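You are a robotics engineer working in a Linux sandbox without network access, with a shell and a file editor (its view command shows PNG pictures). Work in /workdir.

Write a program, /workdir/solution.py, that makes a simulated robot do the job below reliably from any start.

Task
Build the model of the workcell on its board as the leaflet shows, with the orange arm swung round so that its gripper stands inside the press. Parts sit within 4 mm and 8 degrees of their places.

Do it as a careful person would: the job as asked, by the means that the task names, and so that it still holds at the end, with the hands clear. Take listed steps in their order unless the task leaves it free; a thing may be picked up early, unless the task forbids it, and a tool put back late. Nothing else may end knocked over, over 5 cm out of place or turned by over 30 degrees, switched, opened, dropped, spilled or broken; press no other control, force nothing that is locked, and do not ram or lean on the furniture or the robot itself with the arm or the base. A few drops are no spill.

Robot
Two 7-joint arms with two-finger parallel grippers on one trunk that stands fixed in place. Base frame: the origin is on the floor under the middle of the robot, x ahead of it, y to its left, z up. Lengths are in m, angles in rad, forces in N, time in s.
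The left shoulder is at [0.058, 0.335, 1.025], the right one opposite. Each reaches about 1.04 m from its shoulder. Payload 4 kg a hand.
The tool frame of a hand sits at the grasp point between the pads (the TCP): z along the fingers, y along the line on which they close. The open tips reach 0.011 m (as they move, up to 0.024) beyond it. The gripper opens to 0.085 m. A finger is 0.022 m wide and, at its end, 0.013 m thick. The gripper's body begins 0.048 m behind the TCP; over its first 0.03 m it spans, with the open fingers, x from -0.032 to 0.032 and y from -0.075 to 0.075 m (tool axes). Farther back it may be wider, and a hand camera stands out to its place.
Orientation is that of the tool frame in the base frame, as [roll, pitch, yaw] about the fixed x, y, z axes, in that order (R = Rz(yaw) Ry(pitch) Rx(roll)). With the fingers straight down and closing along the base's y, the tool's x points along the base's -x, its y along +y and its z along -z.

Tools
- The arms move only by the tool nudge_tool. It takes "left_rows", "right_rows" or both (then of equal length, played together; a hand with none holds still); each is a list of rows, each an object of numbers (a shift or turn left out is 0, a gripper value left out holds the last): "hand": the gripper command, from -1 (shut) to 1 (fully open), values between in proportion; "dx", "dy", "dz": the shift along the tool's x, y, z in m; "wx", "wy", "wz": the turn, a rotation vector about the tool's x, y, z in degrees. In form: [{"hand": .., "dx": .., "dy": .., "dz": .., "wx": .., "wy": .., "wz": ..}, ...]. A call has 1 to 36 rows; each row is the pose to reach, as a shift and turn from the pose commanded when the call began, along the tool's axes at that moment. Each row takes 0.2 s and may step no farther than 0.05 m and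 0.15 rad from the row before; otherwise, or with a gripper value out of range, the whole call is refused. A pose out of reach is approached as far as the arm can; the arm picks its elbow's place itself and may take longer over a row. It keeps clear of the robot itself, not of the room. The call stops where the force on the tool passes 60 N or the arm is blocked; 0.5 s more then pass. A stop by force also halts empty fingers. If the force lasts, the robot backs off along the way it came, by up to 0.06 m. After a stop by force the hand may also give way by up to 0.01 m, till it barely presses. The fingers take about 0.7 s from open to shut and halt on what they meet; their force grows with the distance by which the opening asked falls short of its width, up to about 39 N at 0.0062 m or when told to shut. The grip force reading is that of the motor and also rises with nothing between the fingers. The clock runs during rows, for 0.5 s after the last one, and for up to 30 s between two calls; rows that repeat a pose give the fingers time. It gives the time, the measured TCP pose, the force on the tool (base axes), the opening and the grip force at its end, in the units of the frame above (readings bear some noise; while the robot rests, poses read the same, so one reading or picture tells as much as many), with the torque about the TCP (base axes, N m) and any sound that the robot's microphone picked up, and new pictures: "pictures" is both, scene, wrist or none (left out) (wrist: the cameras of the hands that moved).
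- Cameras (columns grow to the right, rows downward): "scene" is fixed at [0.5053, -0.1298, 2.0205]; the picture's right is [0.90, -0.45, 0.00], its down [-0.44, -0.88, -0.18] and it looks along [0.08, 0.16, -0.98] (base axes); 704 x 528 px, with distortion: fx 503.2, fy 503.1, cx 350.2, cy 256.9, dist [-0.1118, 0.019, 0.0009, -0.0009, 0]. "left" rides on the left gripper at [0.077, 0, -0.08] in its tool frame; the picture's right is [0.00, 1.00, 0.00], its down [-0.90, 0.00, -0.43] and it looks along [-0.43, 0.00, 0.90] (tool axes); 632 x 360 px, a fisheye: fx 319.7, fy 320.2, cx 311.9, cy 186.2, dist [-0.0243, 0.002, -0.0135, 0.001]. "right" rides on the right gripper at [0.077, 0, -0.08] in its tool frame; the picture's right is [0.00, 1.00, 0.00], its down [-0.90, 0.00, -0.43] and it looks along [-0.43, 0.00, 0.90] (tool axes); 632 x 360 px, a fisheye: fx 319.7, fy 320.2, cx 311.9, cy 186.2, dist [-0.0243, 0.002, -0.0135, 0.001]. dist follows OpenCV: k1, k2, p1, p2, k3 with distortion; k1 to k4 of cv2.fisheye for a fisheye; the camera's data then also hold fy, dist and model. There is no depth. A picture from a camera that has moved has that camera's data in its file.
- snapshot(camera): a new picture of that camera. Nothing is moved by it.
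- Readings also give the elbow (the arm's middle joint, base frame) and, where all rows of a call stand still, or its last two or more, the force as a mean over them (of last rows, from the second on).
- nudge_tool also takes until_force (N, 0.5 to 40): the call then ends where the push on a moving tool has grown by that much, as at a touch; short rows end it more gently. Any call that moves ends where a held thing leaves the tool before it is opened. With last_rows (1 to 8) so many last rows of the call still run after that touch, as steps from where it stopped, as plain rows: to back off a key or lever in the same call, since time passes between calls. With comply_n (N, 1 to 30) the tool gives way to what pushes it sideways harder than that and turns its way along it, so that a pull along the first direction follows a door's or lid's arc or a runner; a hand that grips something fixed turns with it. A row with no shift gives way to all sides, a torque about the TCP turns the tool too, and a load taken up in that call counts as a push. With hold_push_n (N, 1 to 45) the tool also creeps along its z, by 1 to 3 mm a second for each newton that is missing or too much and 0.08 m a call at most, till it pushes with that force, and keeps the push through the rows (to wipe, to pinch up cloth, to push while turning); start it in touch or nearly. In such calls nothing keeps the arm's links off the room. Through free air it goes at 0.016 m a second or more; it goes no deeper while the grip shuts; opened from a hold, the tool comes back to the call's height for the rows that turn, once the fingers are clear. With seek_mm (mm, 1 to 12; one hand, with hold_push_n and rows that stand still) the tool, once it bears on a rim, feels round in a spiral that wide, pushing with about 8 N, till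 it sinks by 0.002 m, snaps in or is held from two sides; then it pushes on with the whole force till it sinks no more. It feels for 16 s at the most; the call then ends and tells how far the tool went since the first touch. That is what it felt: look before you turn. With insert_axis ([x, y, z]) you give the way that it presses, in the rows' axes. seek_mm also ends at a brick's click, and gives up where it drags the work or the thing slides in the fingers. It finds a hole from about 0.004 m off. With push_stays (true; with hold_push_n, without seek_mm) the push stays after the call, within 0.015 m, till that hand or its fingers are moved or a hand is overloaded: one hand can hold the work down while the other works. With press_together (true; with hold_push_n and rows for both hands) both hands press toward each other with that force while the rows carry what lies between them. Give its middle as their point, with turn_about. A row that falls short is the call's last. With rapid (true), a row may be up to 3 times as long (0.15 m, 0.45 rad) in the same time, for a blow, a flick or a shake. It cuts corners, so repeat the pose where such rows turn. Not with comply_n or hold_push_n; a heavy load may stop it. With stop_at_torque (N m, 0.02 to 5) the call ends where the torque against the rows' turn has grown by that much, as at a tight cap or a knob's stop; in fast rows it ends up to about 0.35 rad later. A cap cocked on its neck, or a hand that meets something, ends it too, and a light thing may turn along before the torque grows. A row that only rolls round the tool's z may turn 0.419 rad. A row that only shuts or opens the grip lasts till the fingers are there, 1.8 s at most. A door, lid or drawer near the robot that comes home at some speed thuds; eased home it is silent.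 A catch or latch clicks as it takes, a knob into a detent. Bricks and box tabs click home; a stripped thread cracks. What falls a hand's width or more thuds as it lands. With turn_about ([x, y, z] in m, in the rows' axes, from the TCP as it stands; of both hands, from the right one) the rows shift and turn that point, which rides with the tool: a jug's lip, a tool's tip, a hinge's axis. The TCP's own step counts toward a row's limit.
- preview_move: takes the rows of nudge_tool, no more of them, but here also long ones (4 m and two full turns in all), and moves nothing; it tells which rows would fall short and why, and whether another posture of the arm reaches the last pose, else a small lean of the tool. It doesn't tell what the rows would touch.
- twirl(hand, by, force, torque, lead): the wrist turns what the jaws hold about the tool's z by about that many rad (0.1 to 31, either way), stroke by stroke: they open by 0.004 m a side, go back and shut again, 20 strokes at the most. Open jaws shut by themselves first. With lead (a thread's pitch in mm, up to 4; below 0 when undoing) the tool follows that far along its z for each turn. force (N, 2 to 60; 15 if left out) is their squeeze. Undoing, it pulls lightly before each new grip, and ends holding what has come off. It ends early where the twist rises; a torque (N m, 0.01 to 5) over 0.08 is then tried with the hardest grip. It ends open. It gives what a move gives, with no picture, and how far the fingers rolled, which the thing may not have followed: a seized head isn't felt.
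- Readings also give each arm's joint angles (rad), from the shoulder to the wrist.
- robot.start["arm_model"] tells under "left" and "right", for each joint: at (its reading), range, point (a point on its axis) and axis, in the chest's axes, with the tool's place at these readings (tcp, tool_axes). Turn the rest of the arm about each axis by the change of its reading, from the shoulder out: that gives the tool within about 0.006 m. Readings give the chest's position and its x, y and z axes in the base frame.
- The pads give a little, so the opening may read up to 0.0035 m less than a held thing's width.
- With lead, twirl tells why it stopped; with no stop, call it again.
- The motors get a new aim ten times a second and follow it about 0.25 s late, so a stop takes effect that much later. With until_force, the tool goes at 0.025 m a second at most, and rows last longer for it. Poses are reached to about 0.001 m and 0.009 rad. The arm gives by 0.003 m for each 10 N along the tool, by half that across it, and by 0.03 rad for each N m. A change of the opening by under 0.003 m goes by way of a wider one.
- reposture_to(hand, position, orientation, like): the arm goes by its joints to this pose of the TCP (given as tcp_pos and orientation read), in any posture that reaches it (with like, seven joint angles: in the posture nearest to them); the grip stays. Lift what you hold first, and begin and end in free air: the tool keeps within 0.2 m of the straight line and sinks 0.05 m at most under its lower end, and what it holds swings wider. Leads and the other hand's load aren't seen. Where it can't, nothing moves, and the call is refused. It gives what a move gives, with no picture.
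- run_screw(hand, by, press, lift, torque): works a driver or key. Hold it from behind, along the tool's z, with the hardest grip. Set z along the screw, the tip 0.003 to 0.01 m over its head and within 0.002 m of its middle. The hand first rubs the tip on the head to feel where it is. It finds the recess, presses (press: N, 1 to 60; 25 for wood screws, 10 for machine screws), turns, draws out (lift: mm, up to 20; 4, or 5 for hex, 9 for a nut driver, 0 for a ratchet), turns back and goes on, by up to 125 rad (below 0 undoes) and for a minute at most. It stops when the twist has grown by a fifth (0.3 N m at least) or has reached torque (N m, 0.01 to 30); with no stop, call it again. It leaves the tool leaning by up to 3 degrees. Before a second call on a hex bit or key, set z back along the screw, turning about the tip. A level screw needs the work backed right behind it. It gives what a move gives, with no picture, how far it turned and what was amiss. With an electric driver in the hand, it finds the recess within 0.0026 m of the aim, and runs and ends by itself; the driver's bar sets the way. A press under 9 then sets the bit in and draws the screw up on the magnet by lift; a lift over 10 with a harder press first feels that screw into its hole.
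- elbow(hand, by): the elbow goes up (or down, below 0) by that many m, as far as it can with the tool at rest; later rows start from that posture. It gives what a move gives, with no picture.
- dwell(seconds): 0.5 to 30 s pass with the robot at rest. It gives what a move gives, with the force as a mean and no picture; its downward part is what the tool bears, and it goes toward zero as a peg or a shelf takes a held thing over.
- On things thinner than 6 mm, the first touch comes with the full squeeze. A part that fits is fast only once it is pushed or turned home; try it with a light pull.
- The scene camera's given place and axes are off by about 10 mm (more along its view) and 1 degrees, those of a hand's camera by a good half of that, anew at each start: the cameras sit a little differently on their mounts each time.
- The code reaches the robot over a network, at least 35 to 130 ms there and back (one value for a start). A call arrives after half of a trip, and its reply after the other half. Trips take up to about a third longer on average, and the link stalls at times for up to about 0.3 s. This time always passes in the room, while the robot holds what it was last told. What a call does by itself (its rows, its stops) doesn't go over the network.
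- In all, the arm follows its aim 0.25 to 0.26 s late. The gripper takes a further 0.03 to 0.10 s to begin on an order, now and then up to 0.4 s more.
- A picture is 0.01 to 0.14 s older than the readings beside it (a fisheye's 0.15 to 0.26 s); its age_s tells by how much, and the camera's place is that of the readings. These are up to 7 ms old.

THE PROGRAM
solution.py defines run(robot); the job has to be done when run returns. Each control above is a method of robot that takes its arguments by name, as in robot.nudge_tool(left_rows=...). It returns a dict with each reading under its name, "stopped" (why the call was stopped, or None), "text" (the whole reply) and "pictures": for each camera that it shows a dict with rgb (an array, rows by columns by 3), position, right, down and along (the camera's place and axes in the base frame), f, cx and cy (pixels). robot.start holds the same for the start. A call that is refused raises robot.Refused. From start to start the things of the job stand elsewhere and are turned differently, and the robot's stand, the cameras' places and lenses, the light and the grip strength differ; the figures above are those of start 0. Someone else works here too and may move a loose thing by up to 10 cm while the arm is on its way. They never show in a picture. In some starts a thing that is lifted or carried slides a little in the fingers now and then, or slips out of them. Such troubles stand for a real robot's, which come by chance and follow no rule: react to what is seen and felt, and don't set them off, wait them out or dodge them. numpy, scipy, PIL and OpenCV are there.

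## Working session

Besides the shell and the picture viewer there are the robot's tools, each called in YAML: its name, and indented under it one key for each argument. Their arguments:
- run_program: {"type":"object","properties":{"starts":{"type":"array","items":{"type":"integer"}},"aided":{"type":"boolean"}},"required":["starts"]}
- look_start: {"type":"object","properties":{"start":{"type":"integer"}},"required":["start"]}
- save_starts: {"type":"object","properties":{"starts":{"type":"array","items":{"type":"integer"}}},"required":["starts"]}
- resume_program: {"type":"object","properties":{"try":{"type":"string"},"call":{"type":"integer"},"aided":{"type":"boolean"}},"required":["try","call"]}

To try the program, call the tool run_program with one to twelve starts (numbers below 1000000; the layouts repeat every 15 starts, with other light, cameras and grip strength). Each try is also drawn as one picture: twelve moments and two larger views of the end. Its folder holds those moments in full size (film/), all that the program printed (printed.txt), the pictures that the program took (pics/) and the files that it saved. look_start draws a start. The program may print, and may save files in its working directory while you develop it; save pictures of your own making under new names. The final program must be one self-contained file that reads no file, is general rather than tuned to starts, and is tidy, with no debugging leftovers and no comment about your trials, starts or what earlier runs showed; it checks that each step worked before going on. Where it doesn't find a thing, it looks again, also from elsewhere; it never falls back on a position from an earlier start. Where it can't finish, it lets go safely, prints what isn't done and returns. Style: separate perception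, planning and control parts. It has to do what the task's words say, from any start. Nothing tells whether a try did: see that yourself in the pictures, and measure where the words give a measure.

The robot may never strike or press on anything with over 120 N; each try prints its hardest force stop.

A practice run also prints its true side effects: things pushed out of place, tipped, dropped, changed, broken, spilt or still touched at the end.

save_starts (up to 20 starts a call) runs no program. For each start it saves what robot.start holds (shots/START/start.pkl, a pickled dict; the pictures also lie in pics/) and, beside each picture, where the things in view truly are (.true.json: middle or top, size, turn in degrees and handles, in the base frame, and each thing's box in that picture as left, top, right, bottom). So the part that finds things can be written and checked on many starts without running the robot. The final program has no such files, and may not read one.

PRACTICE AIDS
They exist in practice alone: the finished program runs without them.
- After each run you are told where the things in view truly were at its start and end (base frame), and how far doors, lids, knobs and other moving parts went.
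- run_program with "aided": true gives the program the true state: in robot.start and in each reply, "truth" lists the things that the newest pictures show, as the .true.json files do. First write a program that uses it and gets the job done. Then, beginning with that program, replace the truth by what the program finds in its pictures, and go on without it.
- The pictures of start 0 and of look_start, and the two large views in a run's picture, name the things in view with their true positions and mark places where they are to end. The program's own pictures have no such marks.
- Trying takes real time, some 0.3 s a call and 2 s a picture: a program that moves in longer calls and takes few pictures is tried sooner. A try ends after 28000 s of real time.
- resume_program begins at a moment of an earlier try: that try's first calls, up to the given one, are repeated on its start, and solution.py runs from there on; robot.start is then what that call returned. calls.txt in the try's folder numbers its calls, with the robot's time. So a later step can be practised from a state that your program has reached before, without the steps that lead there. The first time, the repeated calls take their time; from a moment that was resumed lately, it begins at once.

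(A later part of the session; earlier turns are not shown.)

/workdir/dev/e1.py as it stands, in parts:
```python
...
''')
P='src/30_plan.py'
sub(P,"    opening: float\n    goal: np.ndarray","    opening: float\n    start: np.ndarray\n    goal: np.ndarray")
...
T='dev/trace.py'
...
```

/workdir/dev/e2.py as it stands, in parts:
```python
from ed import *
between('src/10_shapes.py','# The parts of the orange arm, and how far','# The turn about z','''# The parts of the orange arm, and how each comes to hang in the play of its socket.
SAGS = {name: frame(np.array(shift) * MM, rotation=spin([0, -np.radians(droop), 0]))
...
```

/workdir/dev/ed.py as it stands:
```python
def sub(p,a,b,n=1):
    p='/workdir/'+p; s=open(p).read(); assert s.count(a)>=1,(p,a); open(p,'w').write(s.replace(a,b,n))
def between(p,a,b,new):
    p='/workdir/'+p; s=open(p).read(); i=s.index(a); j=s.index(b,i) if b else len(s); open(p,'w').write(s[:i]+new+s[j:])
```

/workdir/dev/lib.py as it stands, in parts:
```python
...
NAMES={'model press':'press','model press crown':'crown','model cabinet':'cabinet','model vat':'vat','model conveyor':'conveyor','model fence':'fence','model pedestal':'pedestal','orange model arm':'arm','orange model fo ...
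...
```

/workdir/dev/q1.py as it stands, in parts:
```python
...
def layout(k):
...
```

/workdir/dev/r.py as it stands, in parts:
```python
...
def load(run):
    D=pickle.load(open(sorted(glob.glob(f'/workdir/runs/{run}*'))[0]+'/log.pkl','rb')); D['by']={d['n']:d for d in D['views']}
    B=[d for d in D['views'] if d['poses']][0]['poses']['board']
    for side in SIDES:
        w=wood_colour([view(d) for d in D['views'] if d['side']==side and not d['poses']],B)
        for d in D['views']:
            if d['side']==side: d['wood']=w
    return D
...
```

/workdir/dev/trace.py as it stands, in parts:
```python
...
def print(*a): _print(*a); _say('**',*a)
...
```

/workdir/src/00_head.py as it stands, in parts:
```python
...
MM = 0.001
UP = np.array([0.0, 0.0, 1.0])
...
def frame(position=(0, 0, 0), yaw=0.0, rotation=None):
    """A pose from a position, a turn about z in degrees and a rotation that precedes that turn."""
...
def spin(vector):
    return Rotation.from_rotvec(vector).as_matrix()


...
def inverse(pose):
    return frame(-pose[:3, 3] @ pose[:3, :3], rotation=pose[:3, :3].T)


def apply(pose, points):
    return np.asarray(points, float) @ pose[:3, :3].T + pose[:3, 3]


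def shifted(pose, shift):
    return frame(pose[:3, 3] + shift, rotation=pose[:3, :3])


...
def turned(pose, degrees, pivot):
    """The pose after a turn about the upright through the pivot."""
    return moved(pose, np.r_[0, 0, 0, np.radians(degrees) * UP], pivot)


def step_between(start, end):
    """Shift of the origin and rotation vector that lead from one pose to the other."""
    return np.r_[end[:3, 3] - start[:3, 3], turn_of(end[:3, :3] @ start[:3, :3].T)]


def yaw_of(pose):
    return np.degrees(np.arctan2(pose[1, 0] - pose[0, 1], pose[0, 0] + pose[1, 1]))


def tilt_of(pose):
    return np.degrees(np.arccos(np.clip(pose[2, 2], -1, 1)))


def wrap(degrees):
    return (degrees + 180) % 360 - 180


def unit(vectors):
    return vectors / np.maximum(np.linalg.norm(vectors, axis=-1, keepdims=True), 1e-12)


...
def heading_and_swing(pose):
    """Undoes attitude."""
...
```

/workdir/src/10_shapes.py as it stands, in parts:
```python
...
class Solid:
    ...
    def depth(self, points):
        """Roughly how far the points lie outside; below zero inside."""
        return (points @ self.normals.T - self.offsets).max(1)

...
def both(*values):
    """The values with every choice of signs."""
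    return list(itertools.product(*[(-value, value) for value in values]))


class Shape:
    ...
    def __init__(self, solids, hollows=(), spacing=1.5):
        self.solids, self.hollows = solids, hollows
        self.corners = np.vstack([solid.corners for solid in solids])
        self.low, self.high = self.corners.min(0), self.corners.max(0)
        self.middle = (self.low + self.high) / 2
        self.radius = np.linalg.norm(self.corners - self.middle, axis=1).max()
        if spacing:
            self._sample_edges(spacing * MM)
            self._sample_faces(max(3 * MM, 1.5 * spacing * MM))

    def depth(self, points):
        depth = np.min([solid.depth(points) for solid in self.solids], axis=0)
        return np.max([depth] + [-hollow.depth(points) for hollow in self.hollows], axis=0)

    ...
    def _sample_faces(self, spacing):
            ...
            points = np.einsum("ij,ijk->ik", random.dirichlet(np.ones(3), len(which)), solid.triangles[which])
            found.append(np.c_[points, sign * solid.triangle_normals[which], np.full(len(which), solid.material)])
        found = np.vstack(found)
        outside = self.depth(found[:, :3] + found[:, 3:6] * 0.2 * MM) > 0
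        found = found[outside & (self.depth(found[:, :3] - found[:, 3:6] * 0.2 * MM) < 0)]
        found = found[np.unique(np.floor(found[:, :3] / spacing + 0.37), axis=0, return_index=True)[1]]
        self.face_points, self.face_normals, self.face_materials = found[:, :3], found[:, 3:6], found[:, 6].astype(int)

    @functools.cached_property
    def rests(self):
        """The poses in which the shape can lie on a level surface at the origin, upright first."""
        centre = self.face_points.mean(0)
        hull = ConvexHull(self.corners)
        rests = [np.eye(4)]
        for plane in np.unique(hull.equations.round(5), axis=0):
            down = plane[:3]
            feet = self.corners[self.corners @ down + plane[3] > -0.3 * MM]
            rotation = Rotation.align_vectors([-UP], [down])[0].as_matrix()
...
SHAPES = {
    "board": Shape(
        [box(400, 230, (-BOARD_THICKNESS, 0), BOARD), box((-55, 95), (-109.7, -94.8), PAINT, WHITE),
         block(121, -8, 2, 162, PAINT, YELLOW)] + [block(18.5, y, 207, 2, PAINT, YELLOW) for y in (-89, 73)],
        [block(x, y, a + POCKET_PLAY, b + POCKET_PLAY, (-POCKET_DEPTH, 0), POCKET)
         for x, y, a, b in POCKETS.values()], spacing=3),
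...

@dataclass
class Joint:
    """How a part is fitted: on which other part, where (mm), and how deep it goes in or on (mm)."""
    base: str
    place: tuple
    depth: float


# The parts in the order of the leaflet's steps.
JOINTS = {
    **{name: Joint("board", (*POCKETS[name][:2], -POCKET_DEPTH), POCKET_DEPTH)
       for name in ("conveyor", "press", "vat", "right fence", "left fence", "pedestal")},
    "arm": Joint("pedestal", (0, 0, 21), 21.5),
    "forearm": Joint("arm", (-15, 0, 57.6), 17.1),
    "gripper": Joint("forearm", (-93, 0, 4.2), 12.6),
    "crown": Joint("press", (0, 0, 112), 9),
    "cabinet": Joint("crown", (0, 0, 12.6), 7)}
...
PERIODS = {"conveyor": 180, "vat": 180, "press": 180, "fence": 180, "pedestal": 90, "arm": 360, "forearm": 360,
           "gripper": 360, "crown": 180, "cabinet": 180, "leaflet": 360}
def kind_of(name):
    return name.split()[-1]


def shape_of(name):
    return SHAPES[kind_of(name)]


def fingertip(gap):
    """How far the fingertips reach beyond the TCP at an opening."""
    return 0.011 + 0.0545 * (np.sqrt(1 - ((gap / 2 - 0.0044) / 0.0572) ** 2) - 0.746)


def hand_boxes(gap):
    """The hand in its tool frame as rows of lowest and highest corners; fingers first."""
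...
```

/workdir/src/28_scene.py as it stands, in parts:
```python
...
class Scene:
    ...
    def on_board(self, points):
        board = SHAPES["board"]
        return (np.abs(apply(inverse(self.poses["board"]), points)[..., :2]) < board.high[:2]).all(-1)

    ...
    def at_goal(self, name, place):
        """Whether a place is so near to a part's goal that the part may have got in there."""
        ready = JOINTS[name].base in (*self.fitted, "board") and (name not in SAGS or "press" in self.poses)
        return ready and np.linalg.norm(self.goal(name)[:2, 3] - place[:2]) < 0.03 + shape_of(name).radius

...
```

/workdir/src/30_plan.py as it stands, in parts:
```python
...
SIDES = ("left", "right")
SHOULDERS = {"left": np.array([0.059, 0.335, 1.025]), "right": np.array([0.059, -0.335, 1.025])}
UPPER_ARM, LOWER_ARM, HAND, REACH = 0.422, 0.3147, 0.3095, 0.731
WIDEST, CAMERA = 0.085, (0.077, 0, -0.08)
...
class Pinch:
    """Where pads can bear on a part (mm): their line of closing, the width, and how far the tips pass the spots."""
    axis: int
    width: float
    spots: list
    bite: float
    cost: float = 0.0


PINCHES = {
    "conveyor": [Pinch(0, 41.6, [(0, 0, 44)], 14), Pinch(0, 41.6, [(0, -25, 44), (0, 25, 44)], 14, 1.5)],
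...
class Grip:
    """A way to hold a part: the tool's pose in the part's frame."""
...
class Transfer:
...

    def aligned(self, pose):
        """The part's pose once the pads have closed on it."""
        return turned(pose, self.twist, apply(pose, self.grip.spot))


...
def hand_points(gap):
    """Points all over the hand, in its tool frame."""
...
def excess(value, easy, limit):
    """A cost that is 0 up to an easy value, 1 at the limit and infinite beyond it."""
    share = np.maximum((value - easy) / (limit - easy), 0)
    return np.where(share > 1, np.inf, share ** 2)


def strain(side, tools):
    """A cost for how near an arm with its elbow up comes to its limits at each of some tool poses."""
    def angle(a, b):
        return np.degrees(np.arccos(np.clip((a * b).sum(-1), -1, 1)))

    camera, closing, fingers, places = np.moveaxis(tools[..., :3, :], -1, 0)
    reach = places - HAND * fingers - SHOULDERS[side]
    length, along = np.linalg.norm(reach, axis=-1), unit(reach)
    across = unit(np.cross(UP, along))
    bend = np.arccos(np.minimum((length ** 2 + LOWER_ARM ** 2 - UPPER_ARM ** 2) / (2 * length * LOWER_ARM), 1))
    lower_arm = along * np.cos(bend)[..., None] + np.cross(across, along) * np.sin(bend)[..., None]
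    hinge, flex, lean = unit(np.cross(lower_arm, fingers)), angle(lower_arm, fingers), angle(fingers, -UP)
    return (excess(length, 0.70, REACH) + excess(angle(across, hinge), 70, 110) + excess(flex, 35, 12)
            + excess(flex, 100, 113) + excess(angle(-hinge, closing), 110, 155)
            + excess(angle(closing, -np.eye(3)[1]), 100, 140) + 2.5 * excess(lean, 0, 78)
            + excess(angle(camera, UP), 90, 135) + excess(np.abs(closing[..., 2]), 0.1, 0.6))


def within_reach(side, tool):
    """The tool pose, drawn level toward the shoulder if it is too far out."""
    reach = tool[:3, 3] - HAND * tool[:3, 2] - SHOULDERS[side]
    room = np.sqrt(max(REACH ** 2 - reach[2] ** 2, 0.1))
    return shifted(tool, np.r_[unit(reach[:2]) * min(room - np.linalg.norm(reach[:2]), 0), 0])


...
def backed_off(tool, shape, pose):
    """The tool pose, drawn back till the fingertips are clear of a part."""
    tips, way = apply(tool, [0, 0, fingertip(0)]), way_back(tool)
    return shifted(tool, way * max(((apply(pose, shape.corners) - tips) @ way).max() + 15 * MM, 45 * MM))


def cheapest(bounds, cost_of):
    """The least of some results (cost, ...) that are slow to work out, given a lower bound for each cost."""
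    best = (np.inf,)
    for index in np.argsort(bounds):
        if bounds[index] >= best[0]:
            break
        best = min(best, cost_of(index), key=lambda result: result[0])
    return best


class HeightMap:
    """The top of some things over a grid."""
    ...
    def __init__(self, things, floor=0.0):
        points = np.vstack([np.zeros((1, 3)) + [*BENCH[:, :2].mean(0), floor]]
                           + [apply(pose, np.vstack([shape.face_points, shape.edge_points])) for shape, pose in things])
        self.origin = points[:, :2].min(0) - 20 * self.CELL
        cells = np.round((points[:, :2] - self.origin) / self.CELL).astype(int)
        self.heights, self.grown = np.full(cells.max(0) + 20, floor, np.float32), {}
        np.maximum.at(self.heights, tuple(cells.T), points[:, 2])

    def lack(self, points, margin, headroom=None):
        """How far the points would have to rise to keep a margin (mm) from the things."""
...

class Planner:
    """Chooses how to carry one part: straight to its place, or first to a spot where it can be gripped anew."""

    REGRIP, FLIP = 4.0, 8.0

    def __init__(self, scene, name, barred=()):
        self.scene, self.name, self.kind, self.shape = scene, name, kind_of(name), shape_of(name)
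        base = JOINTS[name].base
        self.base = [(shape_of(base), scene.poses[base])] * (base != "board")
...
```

```bash
cd /workdir/dev && python - <<'E'
from ed import *
P='src/30_plan.py'
between(P,'PINCHES = {','@dataclass\nclass Grip','''def around(*spots):
    """The spots, mirrored in x and y."""
    return sorted({(x, y, spot[2]) for spot in spots for x, y in both(*spot[:2])})


PINCHES = {
    "conveyor": [Pinch(0, 41.6, [(0, 0, 44)], 14), Pinch(0, 41.6, around((0, 25, 44)), 14, 1.5),
                 Pinch(2, 49.6, around((5, 18, 24.8)), 10, 2), Pinch(2, 53.3, around((5, 48, 26.6)), 10, 3),
                 Pinch(0, 42, around((0, 25, 1.5)), 10, 3)],
    "vat": [Pinch(0, 49.8, [(0, 0, 72)], 14), Pinch(1, 59.6, [(0, 0, 72)], 14, 0.3),
            Pinch(0, 49.8, [(0, 0, 55)], 14, 1), Pinch(1, 59.6, [(0, 0, 55)], 14, 1.3),
            Pinch(0, 49.8, [(0, 0, 25)], 14, 2), Pinch(1, 59.6, [(0, 0, 25)], 14, 2.3)],
    "press": [Pinch(0, 43.2, [(0, 0, 63.5)], 5.5), Pinch(0, 48, around((0, 31, 100)), 14, 1.5),
              Pinch(0, 49.6, around((0, 18, 42), (0, 0, 42)), 12, 1), Pinch(1, 71.7, [(0, 0, 42)], 12, 2)],
    "fence": [Pinch(1, 4, around((aside, 0, z)), 12, (aside / 40) ** 2 + (88 - z) / 50)
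              for aside in (0, 15, 30) for z in (88, 78)]
    + [Pinch(2, 16, around((0, 7, 8), (20, 7, 8)), 4.5, 1, 12)],
    "pedestal": [Pinch(axis, 43.8, [(0, 0, z)], 5.5, cost) for axis in (0, 1) for z, cost in ((16.5, 0), (6, 2))],
    "arm": [Pinch(1, 17.5, [(-11, 0, 50)], 5.5)] + [Pinch(axis, 37.8, [(0, 0, 15)], 6, 2) for axis in (0, 1)],
    "forearm": [Pinch(1, 19.3, [(0, 0, 9)], 6), Pinch(1, 14.3, [(-28, 0, 8)], 5, 1.5),
                Pinch(1, 14.3, [(-48, 0, 6.5)], 5, 3), Pinch(2, 13.6, [(-48, 0, 6.8)], 5, 2)],
    "gripper": [Pinch(1, 17.5, [(0, 0, 8)], 5), Pinch(1, 35.3, [(-55, 0, 6)], 3, 2.5),
                Pinch(2, 10.6, [(-55, y, 5.3) for y in (-5, 5)], 9, 2)],
    "crown": [Pinch(0, 53.8, [(0, 0, 11)], 7), Pinch(0, 53.8, around((0, 20, 11)), 7, 2),
              Pinch(2, 19.6, around((18, 0, 9.8), (18, 25, 9.8)), 12, 3)],
    "cabinet": [Pinch(0, 23.6, [(0, 0, 26)], 11), Pinch(1, 51.5, [(0, 0, 26)], 11, 0.5)]}


''')
sub(P,'''    """Where pads can bear on a part (mm): their line of closing, the width, and how far the tips pass the spots."""
''','''    """Where pads can bear on a part (mm): their line of closing, the width, and how far the tips pass the spots.

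    A shallow bite may fall short by some more, so that a leaning finger's corner stays clear."""
''')
sub(P,'''    cost: float = 0.0

''','''    cost: float = 0.0
    short: int = 4

''')
between(P,'@dataclass\nclass Transfer','    def aligned','''@dataclass
class Transfer:
    """One carry: to the part's place if it is final, else to a spot to stand on or to the hand of an onward carry.

    The hand comes at a twist to the part, which the closing pads then take out."""
    name: str
    side: str
    grip: Grip
    opening: float
    goal: np.ndarray
    start: np.ndarray = None
    twist: float = 0.0
    final: bool = False
    onward: "Transfer" = None

''')
between(P,'@functools.cache\ndef grips','@functools.cache\ndef hand_points','''def in_boxes(points, boxes, margin=0.0):
    """For each box, whether any of the points lies in it or within a margin (mm) of it."""
    margin = np.asarray(margin) * MM
    return ((points[:, None] > boxes[:, 0] - margin) & (points[:, None] < boxes[:, 1] + margin)).all(2).any(0)


@functools.cache
def grips(kind):
    """All grips at which the shut hand touches the part with its pads, and with nothing else."""
    shape, found = SHAPES[kind], []
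    for pinch in PINCHES[kind]:
        width, closing = pinch.width * MM, np.eye(3)[pinch.axis]
        boxes, shorts = hand_boxes(width), range(0, 1 + pinch.short * (pinch.bite < 10), 2)
        for spot, angle in itertools.product(np.array(pinch.spots) * MM, np.radians(np.arange(0, 360, 5))):
            fingers = spin(closing * angle) @ np.roll(closing, 1)
            for line, short in itertools.product((closing, -closing), shorts):
                pose = frame(spot + fingers * ((pinch.bite - short) * MM - fingertip(width)),
                             rotation=np.c_[np.cross(line, fingers), line, fingers])
                if (not in_boxes(apply(inverse(pose), shape.face_points), boxes, -0.8).any()
                        and in_boxes(apply(inverse(pose), shape.points), boxes[:2], [-1.5, 1.5, -1.5]).all()):
                    found.append(Grip(pose, spot, width, pinch.cost + short / pinch.bite))
    return found


''')
sub(P,''' + excess(angle(camera, UP), 90, 135) + excess(np.abs(closing[..., 2]), 0.1, 0.6))''',''' + excess(angle(camera, UP), 90, 135))''')
sub(P,'''def cheapest(''','''def drawn_back(tool, distance):
    return shifted(tool, -distance * tool[:3, 2])


def release_gap(grip):
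    return min(grip.width + 13 * MM, WIDEST)


def taking_gap(grip):
    return min(grip.width + 22 * MM, WIDEST)


def cheapest(''')
sub(P,'''[apply(pose, np.vstack([shape.face_points, shape.edge_points])) for shape, pose in things]''','''[apply(pose, shape.points) for shape, pose in things]''')
sub('src/10_shapes.py','''            self._sample_faces(max(3 * MM, 1.5 * spacing * MM))
''','''            self._sample_faces(max(3 * MM, 1.5 * spacing * MM))
            self.points = np.vstack([self.face_points, self.edge_points])
''')
between(P,'class Planner:',None,'''class Options:
    """The ways to take a part, or to put it down, by arm, grip and variant: lower bounds, and costs on demand."""

    def __init__(self, bounds, result):
        self.bounds = bounds.min(2)
        self.best = functools.cache(
            lambda arm, number: cheapest(bounds[arm, number], functools.partial(result, arm, number)))


class Planner:
    """Chooses how to carry one part: straight to its place, by way of a spot to stand on, or from hand to hand."""

    REGRIP, FLIP, HANDOVER = 4.0, 8.0, 10.0
    TURNS = np.array([frame(rotation=turn) for turn in Rotation.random(6000, 0).as_matrix()])

    def __init__(self, scene, name, barred=()):
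        self.scene, self.name, self.kind, self.shape = scene, name, kind_of(name), shape_of(name)
        base = JOINTS[name].base
        self.base = [(shape_of(base), scene.poses[base])] * (base != "board")
        self.floor = HeightMap([(SHAPES["board"], scene.poses["board"])], scene.table)
        self.clutter = HeightMap(scene.things(name, base))
        self.grips = grips(self.kind)
        self.grip_poses = np.array([grip.pose for grip in self.grips])
        self.grip_costs = np.tile([grip.cost for grip in self.grips], (2, 1))
        for old in barred:
            self.grip_costs[SIDES.index(old.side)] += 3 * (np.abs(self.grip_poses - old.grip.pose).max((1, 2)) < 0.1)

    def _crowding(self, points):
        if self.floor.lack(points, 4, 1.2) > 0:
            return np.inf
        return next((cost for margin, cost in ((20, 0), (14, 0.2), (10, 0.6), (7, 1.5), (4, 4))
                     if self.clutter.lack(points, margin) <= 0), np.inf)

    def _access(self, side, grip, opening, pose, outline):
        """The cost of the hand's way in to a part, or out from it."""
        tool = pose @ grip.pose
        back = backed_off(tool, self.shape, pose)
        if np.linalg.norm(within_reach(side, back) - back) > 3 * MM:
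            return np.inf
        points = apply(tool, hand_points(round(opening, 3)))
        points = np.vstack([points + (back - tool)[:3, 3] * share for share in (0, 0.4, 1)])
        if outline.lack(points, 4, 1.5) > 0:
            return np.inf
        return self._crowding(np.vstack([points, apply(tool, hand_points(round(grip.width, 3)))]))

    def _strains(self, tools):
        """Costs by arm for tool poses near the table, where the pads should close about level."""
        corners = np.array([corner for low, high in hand_boxes(0.04) for corner in itertools.product(*zip(low, high))])
        lowest = (tools[..., 2, :3] @ corners.T).min(-1) + tools[..., 2, 3]
        costs = np.where(lowest > self.scene.table - 3 * MM, excess(np.abs(tools[..., 2, 1]), 0.1, 0.6), np.inf)
        return np.array([costs + strain(side, tools) for side in SIDES])

    def _picks(self, start):
        """The Options to take the part from a pose."""
        outline = functools.cache(lambda: HeightMap([(self.shape, start), *self.base]))
        spots = apply(start, [grip.spot for grip in self.grips])
        most = 0 if self.scene.on_board(start[:3, 3]) else 60 if self.kind == "fence" else 20
        twists = np.arange(-most, most + 1, 10)
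        tools = np.array([frame(yaw=twist) @ start for twist in twists]) @ self.grip_poses[:, None]
        tools[..., :3, 3] += spots[:, None] - np.stack([apply(frame(yaw=twist), spots) for twist in twists], 1)
        bounds = self._strains(tools) + self.grip_costs[..., None] + np.abs(twists) / (25 if self.kind == "fence" else 8)

        def result(arm, number, variant):
            grip, twist, cost = self.grips[number], twists[variant], bounds[arm, number, variant]
            poses = [turned(start, twist * share, spots[number]) for share in (0.5, 1)]
            if twist:
                cost += self._crowding(np.vstack([apply(pose, self.shape.edge_points) for pose in poses]) + 4 * MM * UP)
            openings = np.minimum(np.array([taking_gap(grip), release_gap(grip)]) + abs(twist) * MM, WIDEST)
            return cheapest([cost, cost + 0.5], lambda k: (
                cost + 0.5 * k + self._access(SIDES[arm], grip, openings[k], poses[1], outline()),
                dict(start=start, twist=twist, opening=openings[k])))

        return Options(bounds, result)

    def _places(self, goals):
        """The Options to put the part in one of some (pose, cost, is final) goals."""
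        poses, costs, finals = map(np.array, zip(*goals))
        outline = functools.cache(lambda variant: HeightMap([(self.shape, poses[variant]), *self.base]))
        bounds = self._strains(poses @ self.grip_poses[:, None]) + costs
        if self.name == "gripper":  # It is fitted by sight through its socket, so the camera has to be above that.
            bounds[:, np.outer(unit((self.grip_poses @ [*CAMERA, 1])[:, :3])[:, 2] < 0.94, finals)] = np.inf

        def result(arm, number, variant):
            grip = self.grips[number]
            access = self._access(SIDES[arm], grip, release_gap(grip), poses[variant], outline(variant))
            return bounds[arm, number, variant] + access, dict(goal=poses[variant], final=finals[variant])

        return Options(bounds, result)

    def _single_handed(self, picks, places):
        """The cost and the Transfer of the best carry by one hand."""
        def carry(index):
            arm, number = divmod(index, len(self.grips))
            pick = picks.best(arm, number)
            place = places.best(arm, number) if pick[0] < np.inf else pick
            if place[0] == np.inf:
                return place
            return pick[0] + place[0], Transfer(self.name, SIDES[arm], self.grips[number], **pick[1], **place[1])

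        return cheapest((picks.bounds + places.bounds).ravel(), carry)

    def _assorted(self, options, arm):
        """Some of an arm's options whose grips differ well from each other, as (grip, cost, details)."""
        found = []
        for number in np.argsort(options.bounds[arm])[:np.isfinite(options.bounds[arm]).sum()]:
            differences = np.abs(self.grip_poses[found] - self.grip_poses[number]) * [1, 1, 1, 20]
            if (differences.max((1, 2)) > 0.2).all() and options.best(arm, number)[0] < np.inf:
                found.append(number)
        return [(self.grips[number], *options.best(arm, number)) for number in found]

    def _meeting(self, arm, giving, taking):
        """The cost and the pose in which an arm best holds the part up for the other hand."""
        boxes = np.vstack([hand_boxes(taking.width), hand_boxes(taking_gap(taking))])
        boxes[:, 0, 2] -= 0.03
        giver = np.vstack([hand_points(round(gap, 3)) for gap in (giving.width, release_gap(giving))])
        if in_boxes(apply(inverse(taking.pose) @ giving.pose, giver), boxes, 7).any():
            return (np.inf,)
        poses = self.TURNS @ frame(-(giving.spot + taking.spot) / 2)
        poses = poses[poses[:, 1, :3] @ unit((giving.pose - taking.pose)[:3, 2]) * (2 * arm - 1) > 0.85]
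        points = np.vstack([self.shape.edge_points, apply(giving.pose, giver), apply(taking.pose, hand_points(WIDEST))])

        def cost_of(poses):
            return sum(strain(SIDES[hand], poses @ drawn_back(grip.pose, back)) / 4
                       for hand, grip in ((arm, giving), (1 - arm, taking)) for back in (0, 0.1))

        def at(aside):
            there = poses + frame([*self.scene.poses["board"][:2, 3] + [0, aside], self.scene.table + 0.1]) - np.eye(4)
            pose = there[cost_of(there).argmin()]
            rise = max(heights.lack(apply(pose, points), 30) for heights in (self.floor, self.clutter))
            pose = shifted(pose, UP * max(rise, 0))
            return cost_of(pose) + 5 * (pose[2, 3] - self.scene.table), pose

        return min(map(at, (-0.3, -0.2, -0.1)), key=lambda result: result[0])

    def _two_handed(self, picks, places):
        """The cost and the Transfer of the best carry with a handover."""
        pairs = [(arm, pick, place) for arm in range(2)
                 for pick, place in itertools.product(self._assorted(picks, arm), self._assorted(places, 1 - arm))
                 if -0.8 < pick[0].pose[:3, 2] @ place[0].pose[:3, 2] < 0.3]
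        bounds = [self.HANDOVER + pick[1] + place[1] + place[0].cost for _, pick, place in pairs]

        def carry(index):
            arm, (giving, _, pick), (taking, _, place) = pairs[index]
            cost, *pose = self._meeting(arm, giving, taking)
            onward = Transfer(self.name, SIDES[1 - arm], taking, taking_gap(taking), **place)
            return bounds[index] + cost, pose and Transfer(self.name, SIDES[arm], giving, goal=pose[0], onward=onward, **pick)

        return cheapest(bounds, carry)

    def _stages(self):
        """Poses in which the part can be stood: on the open middle of the board, or where parts have stood."""
        board, stages, things = self.scene.poses["board"], [], HeightMap(self.scene.things(self.name))
        spots = [*apply(board, [(x * MM, 30 * MM, 0) for x in (-30, 20, 70)]), *self.scene.spots]
        for spot, yaw in itertools.product(spots, yaw_of(board) + np.arange(0, 360, 30)):
            pose = frame(spot, yaw) @ frame(-self.shape.middle * [1, 1, 0])
            points = apply(pose, self.shape.edge_points)
            feet = apply(inverse(board), points[points[:, 2] < spot[2] + MM] - 2 * MM * UP)
            flat = (SHAPES["board"].depth(feet) < 0).all() or spot[2] < board[2, 3] - 5 * MM
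            if flat and things.lack(points, 14) < 0 and self.floor.lack(points, 10, 0) < MM:
                stages.append(pose)
        return stages

    def put_back(self, transfer):
        """A pose in which a held part can be put down with the grip that it is in; by choice, where it was."""
        def cost_of(pose):
            return (self._strains(pose @ transfer.grip.pose)[SIDES.index(transfer.side)]
                    + np.linalg.norm(step_between(transfer.goal, pose))
                    + self._access(transfer.side, transfer.grip, release_gap(transfer.grip), pose,
                                   HeightMap([(self.shape, pose)])))

        start = transfer.goal if transfer.start is None else transfer.aligned(transfer.start)
        if transfer.start is not None and not self.scene.at_goal(self.name, start[:3, 3]):
            return start
        return min([start, *self._stages()], key=lambda pose: 99 if pose is start else cost_of(pose))

    def transfer(self):
        """The first carry of the cheapest way to the part's place, or None."""
        def turning(pose):
            return np.linalg.norm(step_between(start, pose)[3:]) / 1.5

        start, goal = self.scene.poses[self.name], self.scene.goal(self.name)
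        finals = [goal @ frame(yaw=turn) for turn in range(0, 360, PERIODS[self.kind])]
        goals = [(pose, turning(pose) + self.FLIP * (number > 0 and tilt_of(start) < 45), True)
                 for number, pose in enumerate(finals)]
        picks, places = self._picks(start), self._places(goals)
        best = self._single_handed(picks, places)
        if best[0] > 2 * self.REGRIP:
            stages = [stage for stage in self._stages() if np.linalg.norm(stage - start) > 0.03]
            costs = [self.REGRIP + turning(stage) + self._single_handed(self._picks(stage), places)[0] for stage in stages]
            places = self._places(goals + [(stage, cost, False) for stage, cost in zip(stages, costs) if cost < np.inf])
            best = self._single_handed(picks, places)
        if best[0] > 2 * self.HANDOVER:
            best = min(best, self._two_handed(picks, places), key=lambda result: result[0])
        self.cost = best[0]
        return best[1] if best[0] < np.inf else None
''')
E
cat > q3.py <<'E'
from q1 import *
def describe(t,start,c):
    tool=t.aligned(start)@t.grip.pose; end=t.goal@t.grip.pose
    d=lambda T:np.linalg.norm(T[:3,3]-HAND*T[:3,2]-SHOULDERS[t.side])*1e3; ln=lambda T:np.degrees(np.arccos(min(1,-T[2,2])))*np.sign(T[2,0])
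    s=f"{t.side[0]} c{c:.1f} w{t.grip.width*1e3:.0f} s{(t.grip.spot*1e3).round().astype(int).tolist()} tw{t.twist} l{ln(tool):.0f}>{ln(end):.0f} h{heading_and_swing(tool)[0]:.0f}>{heading_and_swing(end)[0]:.0f} r{d(tool):.0f}>{d(end):.0f}"
    if t.onward: return s+f" @{(t.goal[:3,3]*1e3).round().astype(int).tolist()} => "+describe(t.onward,t.goal,0)
    return s+('' if t.final else ' STAGE')+(' FLIP' if t.final and abs(wrap(yaw_of(t.goal)+90))>20 else '')
if __name__=='__main__':
  for k in PINCHES: t0=time.time(); print(k,len(grips(k)),f'{time.time()-t0:.1f}s',end='; ')
  for k in map(int,sys.argv[1:]):
    S=layout(k); print('\nlayout',k,[n for n in JOINTS if n not in S.poses])
    for n in JOINTS:
        if n not in S.poses: S.poses[n]=S.goal(n); S.fitted.add(n); continue
        for leg in range(3):
            t0=time.time(); P=Planner(S,n); t=P.transfer()
            if not t: print('  ',n,'NONE',S.poses[n][:2,3],yaw_of(S.poses[n])); break
            print('  ',n.ljust(11),f'{time.time()-t0:4.1f}s',describe(t,S.poses[n],P.cost),flush=True); t=t.onward or t; S.poses[n]=t.goal
            if t.final: break
        S.poses[n]=S.goal(n); S.fitted.add(n)
E
python q3.py 13 11
```

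```text
conveyor 634 4.9s; vat 462 1.4s; press 284 2.4s; fence 1258 8.1s; pedestal 1728 1.0s; arm 1058 1.0s; forearm 1090 1.1s; gripper 1502 1.2s; crown 1592 2.2s; cabinet 288 0.2s; 
layout 13 []
   conveyor     0.0s r c0.4 w42 s[0, 0, 44] tw0 l-0>-0 h31>0 r704>694
   press        0.0s l c0.2 w43 s[0, 0, 64] tw0 l-0>-0 h17>0 r660>599
   vat          0.0s l c0.1 w50 s[0, 0, 72] tw0 l-0>-0 h9>0 r688>703
   right fence  0.1s l c4.4 w4 s[-15, 0, 88] tw20 l55>55 h-53>-90 r718>721
   left fence   0.0s l c3.8 w4 s[15, 0, 88] tw50 l35>35 h-44>-90 r700>725
   pedestal     0.0s r c0.1 w44 s[0, 0, 16] tw0 l5>5 h94>90 r567>698
   arm          0.0s r c0.4 w18 s[-11, 0, 50] tw0 l10>10 h110>90 r583>695
   forearm      0.1s r c0.4 w19 s[0, 0, 9] tw0 l5>5 h78>90 r624>716
   gripper      0.1s r c1.3 w18 s[0, 0, 8] tw0 l20>20 h90>90 r705>719
   crown        0.0s l c0.3 w54 s[0, 0, 11] tw0 l-0>-0 h-12>0 r553>612
   cabinet      0.1s l c0.8 w52 s[0, 0, 26] tw0 l-0>-0 h95>90 r559>619

layout 11 []
   conveyor     0.0s r c0.3 w42 s[0, 0, 44] tw0 l-0>-0 h-26>0 r699>694
   press        0.0s l c0.5 w43 s[0, 0, 64] tw0 l-0>-0 h-32>0 r713>599
   vat          0.0s l c0.2 w50 s[0, 0, 72] tw0 l-0>-0 h-14>0 r690>703
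   right fence  0.0s r c3.9 w4 s[15, 0, 88] tw-20 l50>50 h69>90 r700>730
   left fence   0.0s l c3.1 w4 s[0, 0, 88] tw30 l35>35 h-46>-90 r707>725
   pedestal     0.0s l c0.0 w44 s[0, 0, 16] tw0 l5>5 h-88>-90 r694>629
   arm          0.0s r c0.2 w18 s[-11, 0, 50] tw0 l10>10 h80>90 r572>695
   forearm      0.1s r c0.6 w19 s[0, 0, 9] tw0 l5>5 h85>90 r628>716
   gripper     17.3s r c6.3 w18 s[0, 0, 8] tw0 l5>5 h-63>-90 r719>646 STAGE
   gripper      0.1s r c1.3 w18 s[0, 0, 8] tw0 l20>20 h90>90 r626>719
   crown        0.7s l c2.3 w54 s[0, 0, 11] tw0 l5>5 h-14>0 r568>586
   cabinet      0.0s l c0.2 w24 s[0, 0, 26] tw0 l-0>-0 h-4>0 r597>620
```

```bash
cd /workdir/dev && python - <<'E'
from ed import *
P='src/30_plan.py'
sub(P,'''    def _picks(self, start):
        """The Options to take the part from a pose."""''','''    def _picks(self, start, most_twist=0):
        """The Options to take the part from a pose."""''')
sub(P,'''        most = 0 if self.scene.on_board(start[:3, 3]) else 60 if self.kind == "fence" else 20
        twists = np.arange(-most, most + 1, 10)
''','''        twists = np.arange(-most_twist, most_twist + 1, 10)
''')
sub(P,'''        picks, places = self._picks(start), self._places(goals)
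''','''        most_twist = 0 if self.scene.on_board(start[:3, 3]) else 60 if self.kind == "fence" else 20
        picks, places = self._picks(start, most_twist), self._places(goals)
''')
E
cat > q4.py <<'E'
from q3 import *
rng=np.random.default_rng(int(sys.argv[1]))
for n in sys.argv[2:]:
    n=n.replace('_',' '); sh=shape_of(n); seen=set()
    for k,rest in enumerate(sh.rests[1:],1):
        key=(round(tilt_of(rest)),round(abs(rest[2,0]),1) if kind_of(n)!='pedestal' else 0)
        if key in seen: continue
        seen.add(key)
        for trial in range(3):
            S=layout(int(rng.integers(15)))
            for m in JOINTS:
                if m==n: break
                S.poses[m]=S.goal(m); S.fitted.add(m)
            if n not in S.poses: continue
            for _ in range(100):
                P=frame([*(S.poses[n][:2,3]+rng.normal(0,0.03,2)),S.table],rng.uniform(0,360))@rest; pts=apply(P,sh.points)
                if HeightMap(S.things(n)+[(SHAPES['board'],S.poses['board'])],S.table-.01).lack(pts,14,0)<0: break
            S.poses[n]=P; t0=time.time(); Pl=Planner(S,n); t=Pl.transfer()
            print(n,k,key,(P[:2,3]*1e3).round(),round(yaw_of(P@inverse(rest))),f'{time.time()-t0:4.1f}s',describe(t,P,Pl.cost) if t else 'NONE',flush=True)
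E
(timeout 560 python q4.py 0 left_fence right_fence forearm gripper > /tmp/a.txt 2>&1 & timeout 560 python q4.py 0 conveyor pedestal arm crown press vat cabinet > /tmp/b.txt 2>&1; wait); cat /tmp/a.txt /tmp/b.txt
```

```text
left fence 1 (93, np.float64(0.0)) [861. 382.] 30 17.0s l c22.2 w16 s[-20, 7, 8] tw10 l20>-33 h40>27 r717>674 @[671, -155, 813] => r c0.0 w4 s[0, 0, 88] tw0.0 l-46>35 h-20>90 r622>703 STAGE
left fence 1 (93, np.float64(0.0)) [879. 289.] 86  7.2s l c24.7 w16 s[20, 7, 8] tw60 l30>-63 h-33>176 r704>595 @[687, -74, 847] => r c0.0 w4 s[0, 0, 88] tw0.0 l31>0 h37>120 r591>598 STAGE
left fence 1 (93, np.float64(0.0)) [855. 357.] 54  3.2s l c23.0 w16 s[20, 7, 8] tw-20 l30>-44 h33>8 r689>633 @[668, 45, 819] => r c0.0 w4 s[0, 0, 88] tw0.0 l-38>20 h-33>60 r591>696 STAGE
right fence 1 (93, np.float64(0.0)) [ 850. -149.] 83  3.0s r c18.6 w16 s[-20, 7, 8] tw-30 l30>63 h52>156 r710>551 @[667, 0, 859] => l c0.0 w4 s[0, 0, 88] tw0.0 l56>45 h-34>-90 r545>725 FLIP
right fence 1 (93, np.float64(0.0)) [ 852. -200.] 131  1.9s r c17.2 w16 s[-20, 7, 8] tw30 l25>-30 h-18>-35 r710>611 @[649, -119, 837] => l c0.0 w4 s[0, 0, 88] tw0.0 l-43>45 h22>-90 r627>725 FLIP
right fence 1 (93, np.float64(0.0)) [ 866. -261.] 180  2.0s r c16.1 w16 s[20, 7, 8] tw-10 l20>-37 h-9>-33 r689>552 @[669, -121, 829] => l c0.0 w4 s[0, 0, 88] tw0.0 l44>45 h14>-90 r609>725 FLIP
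forearm 1 (91, np.float64(0.0)) [ 789. -301.] -18  6.7s r c18.7 w14 s[-48, 0, 7] tw20 l1>-65 h1>180 r682>584 @[663, -190, 827] => l c0.0 w19 s[0, 0, 9] tw0.0 l30>-0 h-13>90 r670>645
forearm 1 (91, np.float64(0.0)) [ 672. -251.] 149  6.5s r c15.4 w14 s[-48, 0, 7] tw0 l-1>37 h-31>3 r669>668 @[661, -198, 849] => l c0.0 w19 s[0, 0, 9] tw0.0 l53>-0 h3>90 r642>646
forearm 1 (91, np.float64(0.0)) [ 675. -163.] 41  6.4s r c15.7 w14 s[-48, 0, 7] tw0 l1>-65 h41>180 r601>584 @[663, -190, 827] => l c0.0 w19 s[0, 0, 9] tw0.0 l30>-0 h-13>90 r670>646
forearm 3 (180, np.float64(0.0)) [ 625. -201.] -10  7.5s l c19.2 w14 s[-28, 0, 8] tw0 l25>-51 h-10>72 r689>652 @[680, -185, 874] => r c0.0 w19 s[0, 0, 9] tw0.0 l-50>60 h-90>90 r519>598
forearm 3 (180, np.float64(0.0)) [ 642. -298.] 84  8.7s r c19.0 w14 s[-48, 0, 7] tw0 l-30>71 h84>91 r656>646 @[686, -193, 839] => l c0.0 w19 s[0, 0, 9] tw0.0 l64>-15 h-91>90 r665>616
forearm 3 (180, np.float64(0.0)) [ 701. -245.] 96 16.0s r c19.3 w14 s[-48, 0, 7] tw0 l-15>59 h-84>83 r650>625 @[686, -191, 872] => l c0.0 w19 s[0, 0, 9] tw0.0 l76>-30 h-93>-90 r695>717
gripper 1 (178, np.float64(0.0)) [ 769. -259.] 15 14.2s NONE
gripper 1 (178, np.float64(0.0)) [ 732. -279.] 10 12.3s r c21.3 w35 s[-55, 0, 6] tw0 l18>-76 h10>-79 r628>499 @[665, -191, 870] => l c0.0 w18 s[0, 0, 8] tw0.0 l-64>35 h47>90 r616>680
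gripper 1 (178, np.float64(0.0)) [ 804. -247.] -175 12.5s NONE
gripper 2 (90, np.float64(0.0)) [ 820. -320.] -57 12.8s r c16.1 w11 s[-55, 5, 5] tw0 l10>-61 h-57>144 r706>488 @[665, -172, 831] => l c0.0 w18 s[0, 0, 8] tw0.0 l38>20 h-41>90 r689>651
gripper 2 (90, np.float64(0.0)) [ 817. -210.] -12  9.6s r c16.3 w11 s[-55, 5, 5] tw0 l5>58 h-12>153 r692>555 @[660, -178, 833] => l c0.0 w18 s[0, 0, 8] tw0.0 l37>20 h-23>90 r670>651
gripper 2 (90, np.float64(0.0)) [ 810. -201.] 87  8.2s r c19.3 w11 s[-55, 5, 5] tw-10 l30>-59 h77>168 r721>585 @[666, -175, 829] => l c0.0 w18 s[0, 0, 8] tw0.0 l46>20 h-40>90 r617>651
conveyor 1 (90, np.float64(1.0)) [ 683. -364.] -23 11.1s r c15.9 w53 s[5, -48, 27] tw0 l30>50 h67>4 r558>620 @[706, -101, 823] => l c0.0 w42 s[0, 0, 44] tw0.0 l-36>10 h36>0 r631>692
conveyor 1 (90, np.float64(1.0)) [ 641. -351.] -51  1.8s r c15.6 w53 s[5, 48, 27] tw0 l-15>-43 h39>-11 r675>643 @[657, -106, 812] => l c0.0 w42 s[0, 0, 44] tw0.0 l49>10 h-16>0 r633>692
conveyor 1 (90, np.float64(1.0)) [ 623. -386.] -49  2.1s r c15.6 w53 s[5, 48, 27] tw0 l0>-53 h41>-9 r586>652 @[656, -6, 814] => l c0.0 w42 s[0, 0, 44] tw0.0 l37>10 h0>0 r618>692
conveyor 2 (89, np.float64(0.0)) [ 614. -359.] 152  0.0s r c6.5 w42 s[0, 0, 44] tw10 l-44>45 h72>-0 r683>493 FLIP
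conveyor 2 (89, np.float64(0.0)) [ 792. -372.] -127  0.1s r c9.0 w42 s[0, -25, 44] tw-10 l-44>45 h133>-0 r567>514 FLIP
conveyor 2 (89, np.float64(0.0)) [ 662. -319.] -1  0.0s r c5.4 w42 s[0, 0, 44] tw0 l-44>45 h-91>-0 r650>493 FLIP
conveyor 3 (180, np.float64(0.0)) [ 617. -326.] -112  1.6s r c19.3 w42 s[0, -25, 2] tw0 l-30>68 h-22>91 r686>636 @[686, -14, 873] => l c0.0 w42 s[0, 0, 44] tw0.0 l-42>40 h91>-0 r634>570 FLIP
conveyor 3 (180, np.float64(0.0)) [ 655. -357.] -100  1.5s r c19.6 w42 s[0, 25, 2] tw0 l15>-77 h-10>-53 r545>567 @[674, -12, 863] => l c0.0 w42 s[0, 0, 44] tw0.0 l-77>25 h55>0 r538>625
conveyor 3 (180, np.float64(0.0)) [ 642. -352.] -40  2.7s r c19.1 w42 s[0, -25, 2] tw0 l-30>68 h50>91 r677>636 @[686, -14, 873] => l c0.0 w42 s[0, 0, 44] tw0.0 l-42>40 h91>-0 r634>570 FLIP
pedestal 1 (90, 0) [ 593. -162.] 82 22.9s l c14.5 w44 s[0, 0, 16] tw0 l30>69 h-98>-107 r657>704 @[689, -178, 842] => r c0.0 w44 s[0, 0, 16] tw0.0 l53>5 h-9>-0 r525>691 FLIP
pedestal 1 (90, 0) [ 534. -126.] 21  0.1s l c5.6 w44 s[0, 0, 16] tw0 l65>-25 h21>-90 r614>706
pedestal 1 (90, 0) [ 551. -138.] 162 18.2s r c15.1 w44 s[0, 0, 16] tw0 l30>52 h-18>103 r428>666 @[688, -5, 872] => l c0.0 w44 s[0, 0, 16] tw0.0 l-69>0 h-172>90 r562>640 FLIP
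pedestal 2 (128, 0) [ 556. -166.] 146 25.8s r c14.3 w44 s[0, 0, 16] tw0 l2>72 h-34>76 r531>651 @[682, -4, 847] => l c0.0 w44 s[0, 0, 16] tw0.0 l-57>15 h16>-90 r604>609 FLIP
pedestal 2 (128, 0) [ 525. -115.] -151 34.8s r c14.3 w44 s[0, 0, 16] tw0 l2>72 h29>76 r523>670 @[682, -204, 851] => l c0.0 w44 s[0, 0, 16] tw0.0 l-57>15 h16>-90 r652>609 FLIP
pedestal 2 (128, 0) [ 618. -150.] 179 27.4s r c15.1 w44 s[0, 0, 16] tw0 l2>62 h-1>103 r596>670 @[688, -5, 872] => l c0.0 w44 s[0, 0, 16] tw0.0 l-69>0 h-172>90 r562>640 FLIP
arm 1 (85, np.float64(1.0)) [ 566. -232.] 149  1.1s r c3.7 w18 s[-11, 0, 50] tw0 l-30>55 h-31>90 r692>601
arm 1 (85, np.float64(1.0)) [ 565. -190.] 41  0.0s r c6.3 w18 s[-11, 0, 50] tw10 l-30>55 h-129>90 r367>601
arm 1 (85, np.float64(1.0)) [ 647. -190.] -7  0.1s l c5.4 w18 s[-11, 0, 50] tw0 l60>-25 h-7>-90 r557>706
arm 2 (106, np.float64(0.0)) [ 623. -191.] -40  8.5s r c18.2 w38 s[0, 0, 15] tw-10 l16>-37 h40>-87 r495>638 @[681, -216, 830] => l c0.0 w18 s[-11, 0, 50] tw0.0 l53>-0 h3>90 r663>644
arm 2 (106, np.float64(0.0)) [ 554. -288.] 84  7.9s r c15.6 w38 s[0, 0, 15] tw0 l-16>37 h-7>93 r600>638 @[681, -216, 830] => l c0.0 w18 s[-11, 0, 50] tw0.0 l53>-0 h3>90 r663>644
arm 2 (106, np.float64(0.0)) [ 641. -280.] 15 10.6s r c17.2 w38 s[0, 0, 15] tw-10 l-16>37 h-86>93 r595>638 @[681, -216, 830] => l c0.0 w18 s[-11, 0, 50] tw0.0 l53>-0 h3>90 r663>644
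arm 4 (116, np.float64(0.9)) [ 591. -311.] 10  9.8s r c15.4 w38 s[0, 0, 15] tw0 l-16>45 h10>94 r638>664 @[686, -213, 817] => l c0.0 w18 s[-11, 0, 50] tw0.0 l40>-15 h-84>90 r694>614
arm 4 (116, np.float64(0.9)) [ 647. -267.] -175  7.3s r c16.0 w38 s[0, 0, 15] tw0 l16>-39 h5>-100 r489>517 @[683, -217, 821] => l c0.0 w18 s[-11, 0, 50] tw0.0 l64>-0 h-114>90 r702>644
arm 4 (116, np.float64(0.9)) [ 615. -283.] -57  4.9s r c12.9 w18 s[-11, 0, 50] tw-10 l-41>75 h-67>-30 r696>668 STAGE
crown 1 (90, np.float64(1.0)) [657. 520.] -12 15.9s l c19.0 w20 s[18, 25, 10] tw0 l-5>27 h-102>-54 r622>697 @[696, -191, 831] => r c0.0 w54 s[0, -20, 11] tw0.0 l-61>45 h-179>0 r600>666
crown 1 (90, np.float64(1.0)) [635. 522.] 87 13.6s l c18.5 w20 s[18, -25, 10] tw0 l-0>-46 h-3>33 r631>652 @[680, -192, 836] => r c0.0 w54 s[0, 20, 11] tw0.0 l45>30 h10>-0 r613>709 FLIP
crown 1 (90, np.float64(1.0)) [593. 484.] -149 13.8s l c19.1 w20 s[18, -25, 10] tw0 l0>48 h-59>-126 r563>673 @[676, -194, 830] => r c0.0 w54 s[0, 20, 11] tw0.0 l-43>45 h7>-0 r663>666 FLIP
crown 2 (90, np.float64(0.0)) [586. 406.] -158  0.0s l c4.9 w54 s[0, 0, 11] tw0 l75>-15 h-68>0 r574>689
crown 2 (90, np.float64(0.0)) [626. 557.] -134  0.0s l c4.7 w54 s[0, 0, 11] tw0 l75>-15 h-44>0 r583>689
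crown 2 (90, np.float64(0.0)) [740. 485.] -161  0.0s l c5.4 w54 s[0, 0, 11] tw10 l75>-15 h-61>0 r701>689
crown 3 (180, np.float64(0.0)) [661. 542.] 146 12.2s l c20.8 w54 s[0, 20, 11] tw0 l-15>68 h56>-93 r690>701 @[686, -179, 870] => r c0.0 w54 s[0, -20, 11] tw0.0 l-38>60 h-97>0 r636>638
crown 3 (180, np.float64(0.0)) [598. 475.] -64  9.3s l c21.4 w54 s[0, -20, 11] tw0 l-15>65 h26>-94 r622>710 @[686, -179, 866] => r c0.0 w54 s[0, 20, 11] tw0.0 l-40>60 h-98>-0 r633>638 FLIP
crown 3 (180, np.float64(0.0)) [570. 491.] 131 12.1s l c21.9 w54 s[0, 20, 11] tw0 l-15>68 h41>-93 r595>701 @[686, -179, 870] => r c0.0 w54 s[0, -20, 11] tw0.0 l-38>60 h-97>0 r636>638
press 1 (92, np.float64(1.0)) [687. 359.] -143  3.6s NONE
press 1 (92, np.float64(1.0)) [763. 360.] -30  1.1s l c17.2 w72 s[0, 0, 42] tw0 l7>-30 h-30>38 r641>685 @[735, -141, 834] => r c0.0 w48 s[0, -31, 100] tw0.0 l-61>45 h-179>0 r573>661
press 1 (92, np.float64(1.0)) [731. 403.] -177  0.7s NONE
press 2 (92, np.float64(0.0)) [705. 358.] 117  0.9s l c16.8 w48 s[0, 31, 100] tw0 l23>55 h27>-94 r630>680 @[690, 97, 820] => r c0.0 w48 s[0, -31, 100] tw0.0 l-26>35 h-98>-0 r669>721 FLIP
press 2 (92, np.float64(0.0)) [698. 401.] 81  1.0s l c16.8 w48 s[0, 31, 100] tw0 l23>55 h-9>-94 r624>680 @[690, 97, 820] => r c0.0 w48 s[0, -31, 100] tw0.0 l-26>35 h-98>-0 r669>721 FLIP
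press 2 (92, np.float64(0.0)) [777. 402.] -92  1.1s l c16.7 w48 s[0, 31, 100] tw0 l17>-33 h-2>99 r537>636 @[673, 75, 810] => r c0.0 w48 s[0, -31, 100] tw0.0 l72>30 h97>0 r678>701
press 3 (180, np.float64(0.0)) [727. 366.] -104  0.7s NONE
press 3 (180, np.float64(0.0)) [805. 418.] -67  0.9s l c24.4 w48 s[0, -31, 100] tw20 l60>-43 h43>87 r539>607 @[687, 108, 856] => r c0.0 w48 s[0, 31, 100] tw0.0 l-43>35 h-86>0 r615>721
press 3 (180, np.float64(0.0)) [761. 376.] 69  1.0s l c26.8 w50 s[0, 18, 42] tw-20 l70>-44 h-41>89 r531>678 @[683, 66, 840] => r c0.0 w48 s[0, 31, 100] tw0.0 l-37>30 h-96>-0 r669>701 FLIP
vat 1 (90, np.float64(1.0)) [715. 521.] 118  3.4s l c10.6 w60 s[0, 0, 72] tw-10 l-15>75 h-72>-60 r718>702 STAGE
vat 1 (90, np.float64(1.0)) [716. 592.] 131  3.5s l c20.1 w60 s[0, 0, 25] tw0 l10>53 h-49>-78 r698>693 @[674, -154, 812] => r c0.0 w50 s[0, 0, 72] tw0.0 l-47>15 h-7>-0 r633>694 STAGE
vat 1 (90, np.float64(1.0)) [676. 553.] -176  2.8s l c19.9 w60 s[0, 0, 55] tw0 l20>52 h4>-62 r605>650 @[657, -142, 826] => r c0.0 w50 s[0, 0, 72] tw0.0 l-57>20 h0>60 r673>694 STAGE
vat 2 (90, np.float64(0.0)) [649. 556.] 80  2.7s l c20.0 w50 s[0, 0, 25] tw0 l0>52 h-10>-93 r655>700 @[686, -160, 805] => r c0.0 w50 s[0, 0, 72] tw0.0 l-23>15 h-94>-0 r637>694 STAGE
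vat 2 (90, np.float64(0.0)) [713. 493.] 27  1.3s l c10.6 w50 s[0, 0, 72] tw-10 l-15>75 h-73>-60 r712>671 STAGE
vat 2 (90, np.float64(0.0)) [743. 567.] 55  3.0s l c20.0 w50 s[0, 0, 25] tw0 l15>45 h-35>-94 r692>680 @[688, 52, 835] => r c0.0 w50 s[0, 0, 72] tw0.0 l-31>30 h-98>-0 r662>659 STAGE
cabinet 1 (90, np.float64(1.0)) [600. 362.] -102  6.3s NONE
cabinet 1 (90, np.float64(1.0)) [594. 369.] 6  6.7s NONE
cabinet 1 (90, np.float64(1.0)) [600. 395.] 84  5.8s NONE
cabinet 2 (90, np.float64(0.0)) [566. 378.] -99  4.7s r c11.3 w24 s[0, 0, 26] tw20 l60>-30 h11>-60 r701>626 STAGE
cabinet 2 (90, np.float64(0.0)) [625. 397.] 154  3.9s l c9.0 w24 s[0, 0, 26] tw0 l-35>55 h64>90 r706>653 STAGE
cabinet 2 (90, np.float64(0.0)) [616. 419.] -20  3.6s l c11.0 w24 s[0, 0, 26] tw-10 l-35>55 h-120>-90 r468>708 STAGE
cabinet 3 (180, np.float64(0.0)) [598. 408.] 141  4.4s l c17.2 w24 s[0, 0, 26] tw0 l-0>74 h51>-24 r546>679 @[686, -165, 886] => r c0.0 w52 s[0, 0, 26] tw0.0 l-50>60 h-90>90 r526>653
cabinet 3 (180, np.float64(0.0)) [606. 354.] -115  4.4s l c17.2 w24 s[0, 0, 26] tw0 l0>78 h-25>-48 r549>650 @[684, -165, 880] => r c0.0 w52 s[0, 0, 26] tw0.0 l-76>40 h-66>90 r503>697 FLIP
cabinet 3 (180, np.float64(0.0)) [580. 354.] -31  4.7s l c17.2 w24 s[0, 0, 26] tw0 l0>78 h59>-48 r524>650 @[684, -165, 880] => r c0.0 w52 s[0, 0, 26] tw0.0 l-76>40 h-66>90 r503>697 FLIP
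```

```bash
cd /workdir/dev && cat > w10.py <<'E'
from lib import *
for k in range(15):
    T={}
    for f in glob.glob(f'/workdir/shots/{k}/pics/*.true.json'):
        d=json.load(open(f)); d=d if isinstance(d,list) else d['things']
        for t in d:
            if t['name'] not in NAMES or 'leaflet' in t['name']: T[t['name']]=(t.get('centre') or t.get('top'),t['size'])
    print(k,T)
E
python w10.py | cut -c1-400; tail -5 ../runs/021_start43/printed.txt; ls ../runs/021_start43
```

```text
0 {}
1 {}
2 {}
3 {}
4 {}
5 {}
6 {}
7 {}
8 {}
9 {}
10 {}
11 {}
12 {}
13 {}
14 {}
crown: the grip missed
crown: it does not go in
crown: the grip missed
The model is built.
cpu 530 MB 659
calls.txt
film
film.png
log.pkl
pics
printed.txt
solution.py
trace.txt
```

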